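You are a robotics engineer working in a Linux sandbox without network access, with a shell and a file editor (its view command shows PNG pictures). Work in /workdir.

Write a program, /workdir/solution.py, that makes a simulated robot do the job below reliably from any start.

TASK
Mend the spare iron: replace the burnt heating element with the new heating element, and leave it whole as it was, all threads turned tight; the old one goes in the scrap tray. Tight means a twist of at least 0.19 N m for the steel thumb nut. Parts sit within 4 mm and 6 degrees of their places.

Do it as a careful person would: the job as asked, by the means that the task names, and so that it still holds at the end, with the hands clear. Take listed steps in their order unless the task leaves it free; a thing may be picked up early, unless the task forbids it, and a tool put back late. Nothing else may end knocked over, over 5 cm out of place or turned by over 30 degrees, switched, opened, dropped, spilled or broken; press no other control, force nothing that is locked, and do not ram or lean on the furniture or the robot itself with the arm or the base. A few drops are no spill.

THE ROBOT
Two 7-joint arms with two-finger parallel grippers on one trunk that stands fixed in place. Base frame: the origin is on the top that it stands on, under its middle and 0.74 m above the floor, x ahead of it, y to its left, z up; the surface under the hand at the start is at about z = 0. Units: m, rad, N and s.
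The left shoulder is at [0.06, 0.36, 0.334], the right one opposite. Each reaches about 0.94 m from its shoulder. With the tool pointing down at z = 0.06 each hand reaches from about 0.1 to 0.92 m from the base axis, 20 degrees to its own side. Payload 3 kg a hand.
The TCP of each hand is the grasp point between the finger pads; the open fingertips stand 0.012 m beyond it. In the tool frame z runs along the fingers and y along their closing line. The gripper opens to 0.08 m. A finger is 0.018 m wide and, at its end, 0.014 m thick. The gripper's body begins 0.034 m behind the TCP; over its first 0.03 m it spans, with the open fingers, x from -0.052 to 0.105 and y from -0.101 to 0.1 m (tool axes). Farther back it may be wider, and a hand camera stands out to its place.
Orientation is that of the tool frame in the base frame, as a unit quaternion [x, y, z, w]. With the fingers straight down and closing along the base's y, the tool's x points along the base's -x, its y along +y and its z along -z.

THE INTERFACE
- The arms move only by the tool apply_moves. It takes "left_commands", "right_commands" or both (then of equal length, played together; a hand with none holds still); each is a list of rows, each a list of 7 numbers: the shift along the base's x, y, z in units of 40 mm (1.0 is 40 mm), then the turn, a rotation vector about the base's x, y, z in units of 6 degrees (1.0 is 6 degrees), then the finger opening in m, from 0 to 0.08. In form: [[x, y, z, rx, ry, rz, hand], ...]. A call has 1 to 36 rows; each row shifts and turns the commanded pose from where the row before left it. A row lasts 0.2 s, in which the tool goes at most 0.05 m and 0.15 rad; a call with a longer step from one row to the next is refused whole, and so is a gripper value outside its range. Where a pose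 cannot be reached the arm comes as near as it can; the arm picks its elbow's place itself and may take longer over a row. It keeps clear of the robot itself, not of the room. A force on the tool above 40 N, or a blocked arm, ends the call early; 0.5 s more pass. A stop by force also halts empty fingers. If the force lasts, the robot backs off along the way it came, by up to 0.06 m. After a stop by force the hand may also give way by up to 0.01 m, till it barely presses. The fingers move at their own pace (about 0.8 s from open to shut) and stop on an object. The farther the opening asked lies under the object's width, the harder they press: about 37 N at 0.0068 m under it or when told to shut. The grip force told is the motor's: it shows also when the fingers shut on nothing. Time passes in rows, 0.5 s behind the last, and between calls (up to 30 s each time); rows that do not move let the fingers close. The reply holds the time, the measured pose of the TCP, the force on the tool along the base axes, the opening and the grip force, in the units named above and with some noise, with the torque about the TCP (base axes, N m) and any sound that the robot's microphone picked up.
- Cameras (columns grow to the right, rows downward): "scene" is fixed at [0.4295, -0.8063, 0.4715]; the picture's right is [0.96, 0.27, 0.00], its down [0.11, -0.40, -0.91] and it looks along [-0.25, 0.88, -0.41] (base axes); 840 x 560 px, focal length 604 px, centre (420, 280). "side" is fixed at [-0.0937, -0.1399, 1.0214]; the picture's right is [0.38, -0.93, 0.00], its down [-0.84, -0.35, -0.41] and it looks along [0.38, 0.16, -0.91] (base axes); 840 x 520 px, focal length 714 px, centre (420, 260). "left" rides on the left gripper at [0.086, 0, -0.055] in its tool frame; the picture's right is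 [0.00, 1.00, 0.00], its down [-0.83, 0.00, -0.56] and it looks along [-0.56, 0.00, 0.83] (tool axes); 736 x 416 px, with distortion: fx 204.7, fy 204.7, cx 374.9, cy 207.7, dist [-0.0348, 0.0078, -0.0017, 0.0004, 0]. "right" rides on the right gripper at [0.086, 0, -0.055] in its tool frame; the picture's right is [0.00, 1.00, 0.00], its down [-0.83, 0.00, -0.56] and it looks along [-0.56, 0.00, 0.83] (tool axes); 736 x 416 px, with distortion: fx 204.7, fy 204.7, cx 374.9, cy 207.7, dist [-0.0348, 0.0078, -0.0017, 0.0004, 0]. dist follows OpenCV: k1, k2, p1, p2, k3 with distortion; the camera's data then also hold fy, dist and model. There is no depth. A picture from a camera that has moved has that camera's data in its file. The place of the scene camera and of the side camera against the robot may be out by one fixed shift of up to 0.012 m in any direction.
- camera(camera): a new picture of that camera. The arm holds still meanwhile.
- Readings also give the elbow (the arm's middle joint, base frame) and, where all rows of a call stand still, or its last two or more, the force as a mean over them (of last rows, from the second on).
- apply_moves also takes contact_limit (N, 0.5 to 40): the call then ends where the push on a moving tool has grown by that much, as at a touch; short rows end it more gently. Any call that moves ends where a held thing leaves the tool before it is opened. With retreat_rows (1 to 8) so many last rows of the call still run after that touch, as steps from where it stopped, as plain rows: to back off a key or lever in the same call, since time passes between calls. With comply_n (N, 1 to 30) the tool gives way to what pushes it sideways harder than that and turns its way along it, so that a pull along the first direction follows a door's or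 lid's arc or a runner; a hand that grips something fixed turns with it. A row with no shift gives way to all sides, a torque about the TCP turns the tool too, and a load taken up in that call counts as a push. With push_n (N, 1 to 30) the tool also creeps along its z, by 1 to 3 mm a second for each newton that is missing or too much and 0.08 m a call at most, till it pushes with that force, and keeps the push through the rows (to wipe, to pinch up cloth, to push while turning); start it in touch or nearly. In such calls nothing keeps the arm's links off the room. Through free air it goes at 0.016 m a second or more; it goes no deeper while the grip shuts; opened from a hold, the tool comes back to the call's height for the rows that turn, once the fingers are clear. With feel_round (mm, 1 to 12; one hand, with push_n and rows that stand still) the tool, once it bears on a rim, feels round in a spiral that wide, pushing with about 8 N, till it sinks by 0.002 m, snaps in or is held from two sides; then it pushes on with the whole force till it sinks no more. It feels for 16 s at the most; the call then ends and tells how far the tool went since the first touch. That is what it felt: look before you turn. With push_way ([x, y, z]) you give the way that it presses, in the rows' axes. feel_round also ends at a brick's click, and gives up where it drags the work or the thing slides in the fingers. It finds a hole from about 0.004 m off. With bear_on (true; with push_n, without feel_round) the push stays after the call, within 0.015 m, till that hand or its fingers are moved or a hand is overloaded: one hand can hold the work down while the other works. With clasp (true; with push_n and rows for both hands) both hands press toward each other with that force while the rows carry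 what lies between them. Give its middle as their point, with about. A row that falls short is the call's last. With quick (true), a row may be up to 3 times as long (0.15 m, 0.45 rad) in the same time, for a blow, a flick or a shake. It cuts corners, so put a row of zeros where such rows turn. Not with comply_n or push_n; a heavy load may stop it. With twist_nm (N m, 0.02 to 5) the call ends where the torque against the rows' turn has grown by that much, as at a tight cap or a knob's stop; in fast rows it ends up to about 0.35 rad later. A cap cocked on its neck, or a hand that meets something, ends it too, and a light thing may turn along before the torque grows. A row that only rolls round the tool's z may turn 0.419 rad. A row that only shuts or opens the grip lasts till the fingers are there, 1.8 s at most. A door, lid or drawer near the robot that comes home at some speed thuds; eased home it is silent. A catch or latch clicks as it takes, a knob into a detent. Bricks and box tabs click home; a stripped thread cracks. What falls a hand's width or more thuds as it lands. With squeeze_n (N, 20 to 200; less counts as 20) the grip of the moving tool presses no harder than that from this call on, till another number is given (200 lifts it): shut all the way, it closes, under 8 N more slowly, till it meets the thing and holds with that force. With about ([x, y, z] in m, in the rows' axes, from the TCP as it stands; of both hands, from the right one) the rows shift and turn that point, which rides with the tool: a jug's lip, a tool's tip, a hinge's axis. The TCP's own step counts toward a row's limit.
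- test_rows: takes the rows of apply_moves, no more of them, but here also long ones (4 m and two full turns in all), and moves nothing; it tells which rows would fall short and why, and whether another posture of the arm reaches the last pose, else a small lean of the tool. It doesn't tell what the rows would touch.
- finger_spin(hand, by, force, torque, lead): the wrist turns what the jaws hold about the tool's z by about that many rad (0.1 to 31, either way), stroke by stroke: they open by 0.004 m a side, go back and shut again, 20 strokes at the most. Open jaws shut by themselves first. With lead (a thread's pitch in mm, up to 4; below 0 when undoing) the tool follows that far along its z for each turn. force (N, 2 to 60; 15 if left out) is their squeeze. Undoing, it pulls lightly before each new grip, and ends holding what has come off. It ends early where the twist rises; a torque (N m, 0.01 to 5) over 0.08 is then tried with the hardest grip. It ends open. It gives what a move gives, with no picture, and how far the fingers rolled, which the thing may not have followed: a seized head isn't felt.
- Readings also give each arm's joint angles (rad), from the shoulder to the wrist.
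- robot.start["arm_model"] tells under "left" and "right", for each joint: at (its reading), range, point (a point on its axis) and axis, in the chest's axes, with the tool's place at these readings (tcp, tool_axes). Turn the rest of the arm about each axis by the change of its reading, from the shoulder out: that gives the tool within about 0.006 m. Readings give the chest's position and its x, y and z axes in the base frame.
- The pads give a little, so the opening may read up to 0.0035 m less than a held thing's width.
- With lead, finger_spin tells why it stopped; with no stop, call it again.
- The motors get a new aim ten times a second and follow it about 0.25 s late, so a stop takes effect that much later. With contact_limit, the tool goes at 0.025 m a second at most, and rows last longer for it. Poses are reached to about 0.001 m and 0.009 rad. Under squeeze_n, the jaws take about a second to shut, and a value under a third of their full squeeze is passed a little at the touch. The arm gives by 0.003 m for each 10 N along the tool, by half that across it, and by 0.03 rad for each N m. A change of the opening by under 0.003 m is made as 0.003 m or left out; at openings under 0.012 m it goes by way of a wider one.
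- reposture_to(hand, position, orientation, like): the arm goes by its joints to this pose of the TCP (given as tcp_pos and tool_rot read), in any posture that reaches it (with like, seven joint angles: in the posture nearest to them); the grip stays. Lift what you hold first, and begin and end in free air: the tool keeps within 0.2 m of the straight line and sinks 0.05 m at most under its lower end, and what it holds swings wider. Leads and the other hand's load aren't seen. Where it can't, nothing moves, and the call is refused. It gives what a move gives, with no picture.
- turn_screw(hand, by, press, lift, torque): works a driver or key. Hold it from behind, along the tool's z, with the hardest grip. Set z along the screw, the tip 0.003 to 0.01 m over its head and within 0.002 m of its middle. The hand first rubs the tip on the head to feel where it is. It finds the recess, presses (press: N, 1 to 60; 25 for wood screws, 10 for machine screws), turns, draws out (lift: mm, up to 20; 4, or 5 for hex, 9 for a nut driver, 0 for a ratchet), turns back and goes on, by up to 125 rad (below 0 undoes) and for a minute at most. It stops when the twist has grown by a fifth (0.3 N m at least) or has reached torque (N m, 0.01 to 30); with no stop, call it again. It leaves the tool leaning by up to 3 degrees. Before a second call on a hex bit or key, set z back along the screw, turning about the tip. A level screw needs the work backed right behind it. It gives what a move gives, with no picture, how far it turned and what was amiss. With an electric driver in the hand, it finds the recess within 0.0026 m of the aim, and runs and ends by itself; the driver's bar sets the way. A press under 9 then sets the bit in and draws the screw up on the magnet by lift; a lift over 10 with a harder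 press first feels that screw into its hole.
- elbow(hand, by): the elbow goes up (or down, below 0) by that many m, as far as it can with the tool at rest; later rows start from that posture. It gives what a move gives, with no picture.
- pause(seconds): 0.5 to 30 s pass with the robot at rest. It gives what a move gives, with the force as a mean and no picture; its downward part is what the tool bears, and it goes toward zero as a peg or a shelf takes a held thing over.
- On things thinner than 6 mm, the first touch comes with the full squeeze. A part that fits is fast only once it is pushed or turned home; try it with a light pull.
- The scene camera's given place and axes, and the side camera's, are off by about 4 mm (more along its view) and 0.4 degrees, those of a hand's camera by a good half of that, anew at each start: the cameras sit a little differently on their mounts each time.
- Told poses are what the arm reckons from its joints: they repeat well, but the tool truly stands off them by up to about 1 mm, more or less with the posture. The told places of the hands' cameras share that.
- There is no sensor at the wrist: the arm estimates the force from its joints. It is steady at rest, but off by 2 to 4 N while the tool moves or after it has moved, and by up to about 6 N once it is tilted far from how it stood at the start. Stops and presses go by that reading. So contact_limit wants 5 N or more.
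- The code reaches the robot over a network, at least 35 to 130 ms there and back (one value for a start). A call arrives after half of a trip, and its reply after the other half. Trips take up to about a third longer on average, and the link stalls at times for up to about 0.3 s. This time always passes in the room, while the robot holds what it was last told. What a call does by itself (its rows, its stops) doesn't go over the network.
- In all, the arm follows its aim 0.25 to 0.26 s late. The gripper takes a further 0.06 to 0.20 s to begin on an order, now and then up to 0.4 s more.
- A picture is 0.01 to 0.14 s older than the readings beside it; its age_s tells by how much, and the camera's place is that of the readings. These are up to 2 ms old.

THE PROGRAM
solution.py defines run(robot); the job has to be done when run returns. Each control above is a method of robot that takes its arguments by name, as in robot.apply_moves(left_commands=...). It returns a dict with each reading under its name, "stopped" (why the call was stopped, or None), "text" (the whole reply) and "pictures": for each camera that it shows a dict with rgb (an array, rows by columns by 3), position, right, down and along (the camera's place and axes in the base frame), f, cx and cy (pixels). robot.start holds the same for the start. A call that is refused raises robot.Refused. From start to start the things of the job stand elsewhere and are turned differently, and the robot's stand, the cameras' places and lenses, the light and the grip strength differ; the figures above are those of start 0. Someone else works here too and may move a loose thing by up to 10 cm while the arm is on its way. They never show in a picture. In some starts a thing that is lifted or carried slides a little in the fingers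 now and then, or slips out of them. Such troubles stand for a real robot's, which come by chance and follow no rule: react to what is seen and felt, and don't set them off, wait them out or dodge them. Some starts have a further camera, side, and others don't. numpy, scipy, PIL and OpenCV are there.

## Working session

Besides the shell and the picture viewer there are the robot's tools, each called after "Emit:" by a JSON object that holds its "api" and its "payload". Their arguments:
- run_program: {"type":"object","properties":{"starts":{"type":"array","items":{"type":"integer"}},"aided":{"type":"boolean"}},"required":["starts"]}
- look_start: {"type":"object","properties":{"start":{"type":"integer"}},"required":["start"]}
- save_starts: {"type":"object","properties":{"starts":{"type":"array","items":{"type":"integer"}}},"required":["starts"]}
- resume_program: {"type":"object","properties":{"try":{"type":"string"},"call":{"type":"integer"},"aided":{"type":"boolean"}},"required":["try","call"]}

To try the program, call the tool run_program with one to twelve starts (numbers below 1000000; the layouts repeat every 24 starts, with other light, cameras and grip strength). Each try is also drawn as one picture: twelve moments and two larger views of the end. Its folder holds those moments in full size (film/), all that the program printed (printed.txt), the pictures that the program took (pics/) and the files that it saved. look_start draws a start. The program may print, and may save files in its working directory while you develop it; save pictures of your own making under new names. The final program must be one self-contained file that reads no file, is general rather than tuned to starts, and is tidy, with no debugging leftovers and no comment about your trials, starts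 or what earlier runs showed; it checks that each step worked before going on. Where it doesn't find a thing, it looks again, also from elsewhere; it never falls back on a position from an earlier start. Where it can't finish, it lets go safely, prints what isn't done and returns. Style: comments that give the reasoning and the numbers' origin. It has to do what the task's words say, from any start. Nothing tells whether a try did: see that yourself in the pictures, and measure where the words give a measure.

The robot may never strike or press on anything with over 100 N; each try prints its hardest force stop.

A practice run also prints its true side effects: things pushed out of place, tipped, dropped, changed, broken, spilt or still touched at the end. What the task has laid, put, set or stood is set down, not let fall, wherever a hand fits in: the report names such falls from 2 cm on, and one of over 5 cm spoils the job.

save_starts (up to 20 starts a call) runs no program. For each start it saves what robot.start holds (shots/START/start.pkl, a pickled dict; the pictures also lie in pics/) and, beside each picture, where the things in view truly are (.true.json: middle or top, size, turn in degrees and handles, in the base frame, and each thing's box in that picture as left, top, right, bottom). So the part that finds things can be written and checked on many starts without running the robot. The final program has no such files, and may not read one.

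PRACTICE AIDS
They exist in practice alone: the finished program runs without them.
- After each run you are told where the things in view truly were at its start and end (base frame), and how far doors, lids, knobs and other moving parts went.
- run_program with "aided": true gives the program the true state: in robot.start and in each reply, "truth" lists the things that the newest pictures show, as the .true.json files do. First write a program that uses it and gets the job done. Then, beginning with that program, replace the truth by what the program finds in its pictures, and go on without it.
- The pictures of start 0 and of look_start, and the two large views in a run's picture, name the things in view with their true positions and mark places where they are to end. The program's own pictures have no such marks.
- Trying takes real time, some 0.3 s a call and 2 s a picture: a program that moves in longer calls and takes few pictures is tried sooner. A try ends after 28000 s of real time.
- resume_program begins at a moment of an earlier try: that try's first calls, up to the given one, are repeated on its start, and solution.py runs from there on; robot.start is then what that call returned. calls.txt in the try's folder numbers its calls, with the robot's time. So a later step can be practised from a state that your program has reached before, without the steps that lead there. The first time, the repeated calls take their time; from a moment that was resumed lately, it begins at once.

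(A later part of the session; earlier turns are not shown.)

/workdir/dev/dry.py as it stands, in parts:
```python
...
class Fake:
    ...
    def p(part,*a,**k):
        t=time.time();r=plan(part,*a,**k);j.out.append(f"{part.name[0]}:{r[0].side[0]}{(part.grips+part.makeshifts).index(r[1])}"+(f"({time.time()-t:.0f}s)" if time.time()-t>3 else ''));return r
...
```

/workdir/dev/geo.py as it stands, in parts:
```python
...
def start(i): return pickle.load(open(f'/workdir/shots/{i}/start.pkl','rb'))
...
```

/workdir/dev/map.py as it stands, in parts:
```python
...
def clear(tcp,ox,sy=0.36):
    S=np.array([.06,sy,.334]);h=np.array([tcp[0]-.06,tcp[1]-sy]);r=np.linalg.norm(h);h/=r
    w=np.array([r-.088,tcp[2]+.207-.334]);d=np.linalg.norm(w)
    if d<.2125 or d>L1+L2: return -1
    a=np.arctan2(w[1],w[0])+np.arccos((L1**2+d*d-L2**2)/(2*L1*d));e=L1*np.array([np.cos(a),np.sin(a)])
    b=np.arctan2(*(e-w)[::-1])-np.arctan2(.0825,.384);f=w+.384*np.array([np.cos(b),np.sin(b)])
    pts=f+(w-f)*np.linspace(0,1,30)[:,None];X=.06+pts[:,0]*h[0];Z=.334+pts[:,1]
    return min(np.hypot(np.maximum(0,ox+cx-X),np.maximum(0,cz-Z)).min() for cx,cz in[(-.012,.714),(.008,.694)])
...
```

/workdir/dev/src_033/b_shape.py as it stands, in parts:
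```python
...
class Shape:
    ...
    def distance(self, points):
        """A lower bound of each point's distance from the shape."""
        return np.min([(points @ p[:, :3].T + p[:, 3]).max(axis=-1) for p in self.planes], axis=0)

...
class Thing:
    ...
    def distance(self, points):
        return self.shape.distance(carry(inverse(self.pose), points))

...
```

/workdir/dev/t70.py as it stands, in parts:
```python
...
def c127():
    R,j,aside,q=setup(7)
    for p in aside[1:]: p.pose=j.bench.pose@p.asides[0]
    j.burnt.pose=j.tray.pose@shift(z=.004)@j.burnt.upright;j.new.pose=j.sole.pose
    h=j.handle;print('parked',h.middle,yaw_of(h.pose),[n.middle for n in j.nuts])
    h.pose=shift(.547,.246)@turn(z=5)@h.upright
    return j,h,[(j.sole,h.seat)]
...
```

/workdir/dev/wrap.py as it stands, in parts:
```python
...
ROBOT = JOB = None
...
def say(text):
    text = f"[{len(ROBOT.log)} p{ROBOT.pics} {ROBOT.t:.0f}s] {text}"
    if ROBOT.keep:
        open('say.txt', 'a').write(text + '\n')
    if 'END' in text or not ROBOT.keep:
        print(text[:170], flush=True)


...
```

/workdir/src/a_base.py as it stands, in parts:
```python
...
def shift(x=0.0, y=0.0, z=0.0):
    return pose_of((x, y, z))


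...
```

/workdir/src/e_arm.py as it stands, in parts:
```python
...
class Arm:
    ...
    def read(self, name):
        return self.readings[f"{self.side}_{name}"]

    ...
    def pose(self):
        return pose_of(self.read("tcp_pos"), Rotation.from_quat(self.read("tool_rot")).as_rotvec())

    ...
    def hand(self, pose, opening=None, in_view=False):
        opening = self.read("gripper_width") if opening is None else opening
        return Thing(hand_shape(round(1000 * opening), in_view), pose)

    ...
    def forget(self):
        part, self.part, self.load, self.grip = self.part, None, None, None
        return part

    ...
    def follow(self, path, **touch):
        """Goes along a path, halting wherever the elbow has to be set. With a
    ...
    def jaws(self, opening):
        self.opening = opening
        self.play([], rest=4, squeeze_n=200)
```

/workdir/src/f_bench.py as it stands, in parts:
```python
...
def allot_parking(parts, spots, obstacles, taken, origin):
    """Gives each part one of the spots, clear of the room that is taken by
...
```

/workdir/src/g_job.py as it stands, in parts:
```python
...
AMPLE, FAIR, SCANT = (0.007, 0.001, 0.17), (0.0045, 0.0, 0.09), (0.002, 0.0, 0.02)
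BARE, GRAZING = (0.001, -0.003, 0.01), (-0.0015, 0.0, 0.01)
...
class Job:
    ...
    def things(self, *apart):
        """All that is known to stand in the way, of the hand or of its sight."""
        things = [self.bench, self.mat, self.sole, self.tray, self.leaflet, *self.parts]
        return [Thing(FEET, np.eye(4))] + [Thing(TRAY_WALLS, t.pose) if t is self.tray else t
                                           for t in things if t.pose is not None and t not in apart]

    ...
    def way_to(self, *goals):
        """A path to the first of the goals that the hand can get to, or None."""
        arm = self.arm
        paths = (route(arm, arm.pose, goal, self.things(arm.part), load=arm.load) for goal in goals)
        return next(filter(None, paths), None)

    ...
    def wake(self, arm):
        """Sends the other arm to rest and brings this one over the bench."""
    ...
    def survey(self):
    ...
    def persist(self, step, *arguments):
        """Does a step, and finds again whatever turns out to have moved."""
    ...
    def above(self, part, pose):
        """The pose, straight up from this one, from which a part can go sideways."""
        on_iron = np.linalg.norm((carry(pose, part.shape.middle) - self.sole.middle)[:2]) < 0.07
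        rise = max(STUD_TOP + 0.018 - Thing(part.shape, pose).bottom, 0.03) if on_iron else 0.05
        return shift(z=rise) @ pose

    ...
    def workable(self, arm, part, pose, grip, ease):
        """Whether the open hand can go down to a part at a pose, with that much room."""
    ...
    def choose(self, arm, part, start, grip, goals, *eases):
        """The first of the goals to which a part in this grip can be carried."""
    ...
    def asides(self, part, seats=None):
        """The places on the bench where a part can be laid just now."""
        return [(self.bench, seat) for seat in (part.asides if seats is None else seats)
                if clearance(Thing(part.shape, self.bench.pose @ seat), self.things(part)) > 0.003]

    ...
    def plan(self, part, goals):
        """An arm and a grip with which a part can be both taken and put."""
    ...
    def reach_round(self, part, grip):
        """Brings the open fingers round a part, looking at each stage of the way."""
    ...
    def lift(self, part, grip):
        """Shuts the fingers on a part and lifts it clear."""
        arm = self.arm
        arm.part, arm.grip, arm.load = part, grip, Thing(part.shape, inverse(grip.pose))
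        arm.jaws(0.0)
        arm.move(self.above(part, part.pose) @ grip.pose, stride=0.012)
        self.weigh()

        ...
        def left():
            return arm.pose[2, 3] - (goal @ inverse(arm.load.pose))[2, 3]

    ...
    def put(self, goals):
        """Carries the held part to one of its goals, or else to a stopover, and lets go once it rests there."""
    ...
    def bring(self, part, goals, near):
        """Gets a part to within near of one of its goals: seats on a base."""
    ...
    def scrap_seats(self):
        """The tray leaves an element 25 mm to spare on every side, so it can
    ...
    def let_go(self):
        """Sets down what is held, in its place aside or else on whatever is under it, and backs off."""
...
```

```bash
cd /workdir; for f in runs/0{24,25,27,28,29,30}_*/say.txt; do if ! grep -q DROPPED $f; then grep -H -i -m3 "not in the fingers\|fingers' way" $f | cut -c6-150; fi; done; ls runs/0{24,25,27,28,29,30}_*/say.txt | wc -l; cat dev/dry3.py; wc -l runs/033_*/calls.txt
```

```text
025_start20/say.txt:[487 p119 1403s] !! bring: Astray the rear nut is not in the fingers
025_start9/say.txt:[333 p85 1077s] !! bring: Astray the cover is not in the fingers
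027_start19/say.txt:[193 p40 830s] !! put: Astray the front nut is not in the fingers
027_start2/say.txt:[274 p62 1034s] !! bring: Astray the new element is not in the fingers
027_start20/say.txt:[293 p65 954s] !! put: Astray the new element is not in the fingers
027_start20/say.txt:[554 p130 1604s] !! bring: Astray the rear nut is not in the fingers
028_start19/say.txt:[115 p24 448s] !! put: Astray the rear nut is not in the fingers
028_start5/say.txt:[169 p37 727s] !! put: Astray the front nut is not in the fingers
029_start33/say.txt:[423 p103 1455s] !! bring: Astray the handle is not in the fingers
029_start5/say.txt:[230 p50 834s] !! put: Astray the burnt element is not in the fingers
030_start111/say.txt:[234 p48 1013s] !! bring: Astray the cover is not in the fingers
63
# dry test of fallen parts: python3 dry3.py nut|handle first last
import dry as D,sys,time,os
from dry import *
D.VERB=bool(os.environ.get('V'))
def case(kind,n,verbose=False):
    rng=np.random.default_rng(n);i=n%24
    R,j=make(i);j.survey()
    aside=[j.cover,j.handle,*j.nuts[::-1]]
    hands=[j.left.hand(p@j.burnt.grips[0].pose) for p in (j.burnt.pose,j.tray.pose@shift(z=.004)@j.burnt.upright)]
    allot_parking(aside,j.parking,j.things(*aside),hands+[j.tray],j.bench.pose[:3,3])
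    back=rng.random()<.5
    part=j.handle if kind=='handle' else j.nuts[int(rng.integers(2))]
    for nut in j.nuts:
        if kind=='handle' or part is j.nuts[1]: nut.pose=j.bench.pose@nut.asides[0]
    if back: j.burnt.pose=j.tray.pose@shift(z=.004)@j.burnt.upright;j.new.pose=j.sole.pose
    a,b=carry(j.sole.pose@part.seat,part.shape.middle),carry(j.bench.pose@part.asides[0],part.shape.middle)
    while True:
        p=a+(b-a)*rng.random()+rng.normal(size=3)*float(os.environ.get("S",.025));t=rng.choice(part.tilts[kind!="nut":])
        pose=part.laid(pose_of(p)@turn(z=rng.uniform(-180,180))@pose_of(-part.shape.middle),carry(turn(y=t),UP))
        for z in LEVELS[:3]:
            q=carry(inverse(j.tray.pose),p);m=carry(inverse(j.mat.pose),p)
            if z==(.004 if abs(q[0])<.065 and abs(q[1])<.11 else .008 if abs(m[0])<.077 and abs(m[1])<.13 else 0):break
        part.pose=shift(z=z)@pose
        if clearance(part,j.things(part))>0.0005 and p[1]-j.bench.pose[1,3]<.59:break
    p=part.middle.round(3);t0=time.time();j.out.clear()
    goals=[(j.sole,shift(z=THREAD*(kind=='nut'))@part.seat@turn(z=y)) for y in ((0,-90,90,180) if kind=='nut' else (0,))] if back else j.asides(part)
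    try: j.bring(part,goals,.004);res='ok'
    except Trouble as e:
        res='FAIL '+str(e)
        if verbose: traceback.print_exc()
    print(n,'back' if back else 'out',p,'z',z,'tilt',t,' '.join(j.out),res,f'cpu {time.time()-t0:.0f} room {(R.worst[7:]*1000).round().astype(int).tolist()}',flush=True)
    return j,part,goals
if __name__=='__main__':
    for n in range(int(sys.argv[2]),int(sys.argv[3])): case(sys.argv[1],n)
   657 runs/033_start112/calls.txt
   719 runs/033_start113/calls.txt
   716 runs/033_start114/calls.txt
   669 runs/033_start115/calls.txt
   686 runs/033_start116/calls.txt
   728 runs/033_start117/calls.txt
   656 runs/033_start118/calls.txt
  1034 runs/033_start119/calls.txt
   661 runs/033_start120/calls.txt
   608 runs/033_start121/calls.txt
   694 runs/033_start122/calls.txt
   607 runs/033_start127/calls.txt
  8435 total
```

```bash
cd /workdir/dev; python3 - <<'E'
s=open('dry3.py').read()
s=s.replace("        part.pose=shift(z=z)@pose\n","        if kind=='nut' and j.cover.distance(np.r_[p[:2],.051])<0: z=.0526\n        elif z==.008: z=.0081\n        part.pose=shift(z=z)@pose\n")
s=s.replace("[kind!=\"nut\":])","[kind!=\"nut\":]+(180,)*(kind=='nut'))")
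open('dry3.py','w').write(s)
E
(S=.04 OMP_NUM_THREADS=1 timeout 560 python3 dry3.py nut 0 100 > /tmp/d3a.txt 2>&1 &  S=.04 OMP_NUM_THREADS=1 timeout 560 python3 dry3.py nut 100 200 > /tmp/d3b.txt 2>&1; wait); cat /tmp/d3[ab].txt | wc -l; grep -h -v ' ok ' /tmp/d3[ab].txt | cut -c1-150; grep -h -c 'z 0.0526' /tmp/d3[ab].txt
```

```text
49
105 out [ 0.258 -0.112  0.061] z 0.0526 tilt 180  FAIL the front nut can be taken by neither hand as it seems to lie cpu 2 room [54, 4, 23, 215]
123 out [ 0.272 -0.03   0.065] z 0.0526 tilt 52  FAIL the front nut can be taken by neither hand as it seems to lie cpu 4 room [55, 4, 24, 215]
3
4
```

```bash
cd /workdir/dev; cat wrap.py; cat c.sh build.sh; python3 -c "
from geo import start
for i in (17,23,7,8,9,10,11,12,13,14,15,19): print(i,start(i)['left_tcp_pos'])"; cat data/033_113/pics/000_left.json | tr -d ' \n' | cut -c1-200; echo; cat data/033_119/pics/000_left.json | tr -d ' \n' | cut -c1-200;echo; cat data/033_127/pics/000_left.json | tr -d ' \n' | cut -c1-200
```

```text
# ======================= development wrapper ===============================
import pickle, time, sys, traceback
NAMES = {'rear nut': 'steel thumb nut', 'front nut': 'steel thumb nut', 'handle': 'iron handle', 'cover': 'iron cover',
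         'burnt element': 'burnt heating element', 'new element': 'heating element', 'sole': 'spare iron sole',
         'mat': 'repair mat', 'scrap tray': 'scrap tray', 'leaflet': 'spare iron leaflet'}
STD = ('hardest', 'stops so', 't:', 'left_', 'right_', 'chest', 'left joints', 'right joints', 'truth', 'taken', 'stopped')


class Logged:
    def __init__(s, robot, keep=True):
        s.r, s.start, s.Refused, s.log, s.truth, s.t, s.keep = robot, robot.start, robot.Refused, [], [], 0, keep
        s.pics = 0

    def __getattr__(s, name):
        def call(**k):
            r = getattr(s.r, name)(**k)
            c = {a: b for a, b in r.items() if a != 'pictures'}
            if r.get('pictures'):
                c['pictures'] = {h: {a: b for a, b in p.items() if a != 'rgb'} for h, p in r['pictures'].items()}
                s.pics += 1
            s.log.append((name, k, c))
            s.truth = r.get('truth', s.truth) if r.get('pictures') else s.truth
            s.t = r.get('t', s.t)
            ex = [l for l in r['text'].split('\n') if l and not l.startswith(STD)]
            if r['stopped'] or ex or name not in ('apply_moves', 'camera'):
                h = k.get('hand') or ('left' if 'left_commands' in k else 'right')
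                say(f"   {name} {({a: (np.round(b, 3).tolist() if a in ('by', 'position') else b) for a, b in k.items() if 'commands' not in a and a not in ('like', 'orientation')})} p={r.get(h + '_tcp_pos')} F={r.get(h + '_contact_force')} w={r.get(h + '_gripper_width')} STOP={(r['stopped'] or '')[:70]} {' | '.join(ex)[:200]}")
            return r
        return call

    def save(s):
        if s.keep:
            pickle.dump((s.start, s.log, STATES), open('log.pkl', 'wb'))


ROBOT = JOB = None
STATES = []
CPU0 = time.process_time()


def say(text):
    text = f"[{len(ROBOT.log)} p{ROBOT.pics} {ROBOT.t:.0f}s] {text}"
    if ROBOT.keep:
        open('say.txt', 'a').write(text + '\n')
    if 'END' in text or not ROBOT.keep:
        print(text[:170], flush=True)


def vs_truth(part, pose=None):
    pose = part.pose if pose is None else pose
    mid = carry(pose, part.shape.middle)
    c = [t for t in ROBOT.truth if t['name'] == NAMES.get(part.name)]
    text = f"at {np.round(mid * 1000, 1).tolist()} yaw {yaw_of(pose):.1f} tilt {tilt_of(pose):.1f}"
    if c:
        t = min(c, key=lambda t: np.linalg.norm(t['centre'] - mid))
        text += f" ERR {np.round((mid - t['centre']) * 1000, 1).tolist()}"
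        if part.shape is not NUT:
            text += f" {(yaw_of(pose) - t['yaw'] - 90 + 180) % 360 - 180:.1f}"
        text += f" Ttilt {t['tilt']}" if t['tilt'] else ''
    return text


def state():
    j = JOB
    return dict(call=len(ROBOT.log), mounts=[(a.mount.tolist(), a.calibrated, a.opening) for a in (j.left, j.right)],
                asides=[[p.tolist() for p in t.asides[:2]] for t in j.parts],
                poses=[None if t.pose is None else t.pose.tolist() for t in (j.bench, j.mat, j.sole, j.tray, j.leaflet, *j.parts)])


def hook(owner, name, before=None, after=None):
    get = owner.get if isinstance(owner, dict) else lambda n: getattr(owner, n, None)
    plain = get(name)
    if plain is None:
        return

    def wrapped(*a, **k):
        if before:
            before(*a, **k)
        t0 = time.process_time()
        try:
            out = plain(*a, **k)
        except Trouble as e:
            if not getattr(e, 'told', 0):
                e.told = 1
                say(f"!! {name}: {type(e).__name__} {e}")
            raise
        if after:
            after(out, time.process_time() - t0, *a, **k)
        return out
    if isinstance(owner, dict):
        owner[name] = wrapped
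    else:
        setattr(owner, name, wrapped)


FITS = []
G = globals()
hook(G, 'fit', after=lambda o, dt, v, th, *a, **k: FITS.append((v, [(t.shape, t.pose, t.match, t.seen) for t in th])) or FITS.__delitem__(slice(0, -20)))
hook(G, 'search', after=lambda o, dt, v, g, span, *a, **k: (span > 0.012) and say(f"   search span {span} n {len(g)} cpu {dt:.1f} match {o.match:.2f} seen {o.seen:.0f} at {np.round(o.middle * 1000).tolist()} yaw {yaw_of(o.pose):.0f} tilt {tilt_of(o.pose):.0f}"))
hook(Job, 'put', before=lambda j, *a: ROBOT.save())
hook(Job, 'find', after=lambda o, dt, j, t, *a, **k: say(f"found {t.name} {vs_truth(t)}"))


SEARCHES = []
hook(G, 'search', after=lambda o, dt, v, g, span, *a, **k: span == 0.012 and SEARCHES.append((len(v), o)))


def classes():
    out = ' '.join(f"{t}:{max([o.match for n, o in SEARCHES if abs(tilt_of(o.pose) - t) < 15], default=0):.2f}" for t in (0, 52, 90, 180))
    SEARCHES.clear()
    return out


_glimpses = Job.glimpses


def glimpses(j, nut):
    for view in _glimpses(j, nut):
        SEARCHES.clear()
        say(f"   speck {vs_truth(nut)}")
        yield view
        say(f"   rejected {classes()}")


Job.glimpses = glimpses
hook(Job, 'find_part', after=lambda o, dt, j, t, *a, **k: say(f"found part {t.name} {classes()} {vs_truth(t)}"))
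hook(Job, 'tighten', after=lambda o, dt, j, t: say(f"tightened {t.name} {o} rise {j.rise(t) * 1000:.1f}"))


def last_single():
    for v, th in FITS[::-1]:
        if len(v) == 1:
            return f"m {th[0][2]:.2f} s {th[0][3]:.0f}"


hook(Job, 'track', after=lambda o, dt, j, t, v, *a, **k: say(f"  track {t.name} n{len(v)} {last_single()} {vs_truth(t)}"))
CLIMBS = []
hook(G, 'climb', after=lambda o, dt, *a: CLIMBS.append(o))
hook(Job, 'weigh', before=lambda j: CLIMBS.clear(), after=lambda o, dt, j, *a, **k: j.arm.part and say(f"  weigh {j.arm.part.name} {'SLID ' if j.arm.load in CLIMBS else ''}m {j.arm.load.match:.2f} c {'/'.join(f'{c.match:.2f}' for c in CLIMBS)} s {j.arm.load.seen:.0f} w {j.arm.read('gripper_width')} slid {slid(j.arm)} {vs_truth(j.arm.part)}"))


def slid(arm):
    d = arm.load.pose @ arm.grip.pose
    return f"{np.round(d[:3, 3] * 1000, 1).tolist()} {np.round(np.degrees(rotvec_of(d)), 1).tolist()}"


hook(Job, 'calibrate', after=lambda o, dt, j: say(f"calibrated {j.arm.side} {np.round(j.arm.mount[:3] * 1000, 1)} {np.round(np.degrees(j.arm.mount[3:]), 2)} " + ' '.join(f"{t.name} {t.match:.2f}" for t in (j.mat, j.sole, *j.parts)) + ' mat ' + vs_truth(j.mat) + ' sole ' + vs_truth(j.sole)))
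hook(Job, 'plan', after=lambda o, dt, j, part, *a, **k: say(f"plan {part.name} cpu {dt:.1f} {o[0].side} grip {[i for i, g in enumerate(part.grips + part.makeshifts) if g is o[1]]}"))
for _name in ('unscrew', 'tighten', 'bring', 'look_over', 'recover', 'let_go'):
    def _before(j, *a, _name=_name, **k):
        STATES.append((_name, getattr(a[0], 'name', '') if a else '', state()))
        say(f"== {_name} {getattr(a[0], 'name', '') if a else ''} cpu {time.process_time() - CPU0:.0f}")
        ROBOT.save()
    hook(Job, _name, before=_before)
for _name in ('slip_on', 'set_down'):
    hook(Job, _name, after=lambda o, dt, j, *a, _name=_name: say(f"  {_name} {j.arm.part.name} -> {o} over home {(j.arm.pose[2, 3] - ((a[0].pose if a[1:] else j.sole.pose) @ a[-1] @ inverse(j.arm.load.pose))[2, 3]) * 1000:.1f} tilt {tilt_of(a[-1]):.0f}"))
hook(Job, 'stroke', after=lambda o, dt, j, nut, way, tq, look: look and say(f"  stroke {nut.name} m {FITS[-1][1][0][2]:.2f} {vs_truth(nut, FITS[-1][1][0][1])} swing {j.arm.chain.swing(j.arm.chain.place(j.arm.angles)[1])[0]:.0f} yaw {yaw_of(j.arm.pose @ DOWN):.0f}"))
hook(Job, '__init__', after=lambda o, dt, j, r: G.__setitem__('JOB', j))
plain_run = run


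def run(robot, keep=True):
    global ROBOT
    ROBOT = Logged(robot, keep)
    t0 = time.time()
    try:
        plain_run(ROBOT)
    except Exception:
        traceback.print_exc(file=sys.stdout)
    say(f"END cpu {time.process_time() - CPU0:.0f} real {time.time() - t0:.0f}")
    ROBOT.save()
# dev/c.sh RUN PATTERN : compact filtered log
grep -h -E "$2" /workdir/runs/$1/say.txt | sed -E 's/ p[0-9]+ [0-9]+s//; s/, / /g; s/ +/ /g; s/(rear|front) nut//; s/ yaw -?[0-9.]+//; s/ ERR/ E/; s/found part/fp/; s/ cpu [0-9.]+//; s/([0-9])\.[0-9]([] ])/\1\2/g; s/0\.([0-9][0-9])/.\1/g' | cut -c1-${W:-125}
# dev/build.sh final | dev [extra.py]
cd /workdir
cat src/[a-z]_*.py > solution.py
if [ "$1" = dev ]; then cat dev/wrap.py $2 >> solution.py; fi
python3 -m py_compile solution.py && wc -l solution.py
17 [0.4558, 0.1658, 0.3494]
23 [0.4712, 0.115, 0.298]
7 [0.4101, -0.0123, 0.3834]
8 [0.4107, -0.001, 0.2985]
9 [0.408, 0.0448, 0.3823]
10 [0.4095, 0.0338, 0.3283]
11 [0.41, 0.0213, 0.3848]
12 [0.3984, 0.0996, 0.405]
13 [0.4027, 0.0808, 0.3726]
14 [0.4737, 0.1046, 0.3307]
15 [0.4488, 0.1852, 0.3533]
19 [0.4628, 0.1444, 0.3655]
{"position":[0.3678,0.1739,0.3707],"right":[-0.0018,1.0,0.0027],"down":[0.8266,0.0001,0.5628],"along":[0.5628,0.0033,-0.8266],"f":204.7,"cx":374.9,"cy":207.7,"fy":204.7,"dist":[-0.0348,0.0078,-0.0017,

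{"position":[0.3868,0.1124,0.4584],"right":[-0.0003,1.0,-0.0001],"down":[0.8269,0.0003,0.5624],"along":[0.5624,0.0001,-0.8269],"f":204.7,"cx":374.9,"cy":207.7,"fy":204.7,"dist":[-0.0348,0.0078,-0.0017

{"position":[0.5095,-0.0151,0.3593],"right":[-0.001,1.0,0.0005],"down":[0.8265,0.0006,0.5628],"along":[0.5628,0.001,-0.8265],"f":204.7,"cx":374.9,"cy":207.7,"fy":204.7,"dist":[-0.0348,0.0078,-0.0017,0
```

```bash
cd /workdir/dev; cat > x7.py <<'E'


# ---- practice only: let parts go on their way, to try finding and taking up fallen ones
NATURAL = [[0.3678, 0.1739, 0.3707], [0.3868, 0.1124, 0.4584], [0.5095, -0.0151, 0.3593]]
_mend = Job.mend


def hold(j, part):
    if not j.arm.part:
        arm, grip = j.plan(part, [(j.sole, part.seat)])
        j.wake(arm)
        j.reach_round(part, grip)
        j.lift(part, grip)


def drop(j, part, goals, lo=0.0):
    j.persist(hold, j, part)
    arm = j.arm
    grip = arm.hold
    base, seat = j.choose(arm, part, arm.pose, grip, goals, AMPLE, SCANT, BARE)
    ends = [j.above(part, j.sole.pose @ part.seat) @ grip.pose, j.above(part, base.pose @ seat) @ grip.pose]
    far = max(ends, key=lambda p: np.linalg.norm(p[:3, 3] - arm.pose[:3, 3]))
    path = j.way_to(far)
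    top = max(p[2, 3] for p in path)
    ks = [k for k, p in enumerate(path) if p[2, 3] > top - 0.001]
    k = ks[int(j.rng.uniform(lo, 0.8) * len(ks))]
    arm.follow(path[:k])
    arm.forget()
    arm.opening = grip.width + 0.01
    arm.follow(path[k:min(k + 8, ks[-1] + 1)])
    arm.jaws(grip.opening)
    say(f"DROPPED {part.name} from {np.round(part.middle, 3)}")
    j.patience, j.balked = 8, []
    j.persist(j.recover, part)
    j.persist(j.bring, part, goals, 0.015)
    say(f"RECOVERED {part.name} patience {j.patience}")


def mend(j):
    p = np.array(ROBOT.start['pictures']['left']['position'])
    if min(np.abs(p - q).max() for q in NATURAL) < 0.001:
        return _mend(j)
    j.rng = np.random.default_rng(int(abs(p).sum() * 1e4))
    j.survey()
    stack = [j.cover, j.handle, *j.nuts[::-1]]
    hands = [j.left.hand(pose @ j.burnt.grips[0].pose) for pose in (j.burnt.pose, j.tray.pose @ j.scrap_seats()[0][1])]
    allot_parking(stack, j.parking, j.things(*stack), hands + [j.tray], j.bench.pose[:3, 3])
    for nut in j.nuts:
        j.patience = 8
        j.persist(j.unscrew, nut)
        try:
            for _ in range(3):
                if ROBOT.t < 2600:
                    drop(j, nut, j.asides(nut))
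            j.persist(j.bring, nut, j.asides(nut), 0.015)
        except Trouble as e:
            say(f"LOST {nut.name}: {e}")
            j.let_go()
            nut.pose = nut.pose if 'nowhere' not in str(e) else shift(2, 2)
    j.patience = 8
    h = j.handle
    j.persist(j.bring, h, j.asides(h), 0.015)
    lean = j.rng.choice([15, 30, 42])
    for grip in [g for g in h.makeshifts if round(g.slant) == lean]:
        if j.workable(j.left, h, h.pose, grip, SCANT) and j.way_to(j.above(h, h.pose) @ grip.pose):
            say(f"LEAN {lean}")

            def across():
                j.reach_round(h, grip)
                j.lift(h, grip)
                j.put([(j.sole, h.seat)])
            j.persist(across)
            j.persist(j.bring, h, j.asides(h), 0.015)
            say(f"LEANED {lean}")
            break
    if ROBOT.t < 3000:
        j.persist(j.bring, j.cover, j.asides(j.cover), 0.015)
        drop(j, j.burnt, j.scrap_seats())
    if ROBOT.t < 3000:
        part = (j.cover, h)[j.rng.integers(2)]
        drop(j, part, j.asides(part))


Job.mend = mend
E
sh build.sh dev dev/x7.py; OMP_NUM_THREADS=1 python3 dry.py 0 7 & OMP_NUM_THREADS=1 python3 - <<'E'
from t70 import *
j,part,goals=c127();j.out.clear();j.bring(part,goals,.004);print(j.out)
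E
wait; cp -r ../src src_034
```

```text
2046 solution.py
parked [0.475 0.33  0.037] 29.999999999999996 [array([0.235, 0.075, 0.009]), array([0.385, 0.33 , 0.009])]
['h:l8', '[0>0]', 'h:l0']
0 r:l0 f:l0 h:l0 c:l0 b:l0 n:r5(10s) [0>0] n:l0 c:l0 h:l0 f:l0 f:l0 r:l0 r:l0 f:l0 ok cpu 43 el 42 rp 10 low 10 joint 0.01 room [7, 1, 46, 48] spin 1.8
7 r:l0 f:l0 h:l0 c:l0 b:l0 n:r10 [0>0] n:r0 c:l0 h:l0 f:l0 f:l0 r:l0 r:l0 f:l0 ok cpu 27 el 43 rp 10 low 10 joint 0.03 room [2, 0, 1, 29] spin 2.0
```

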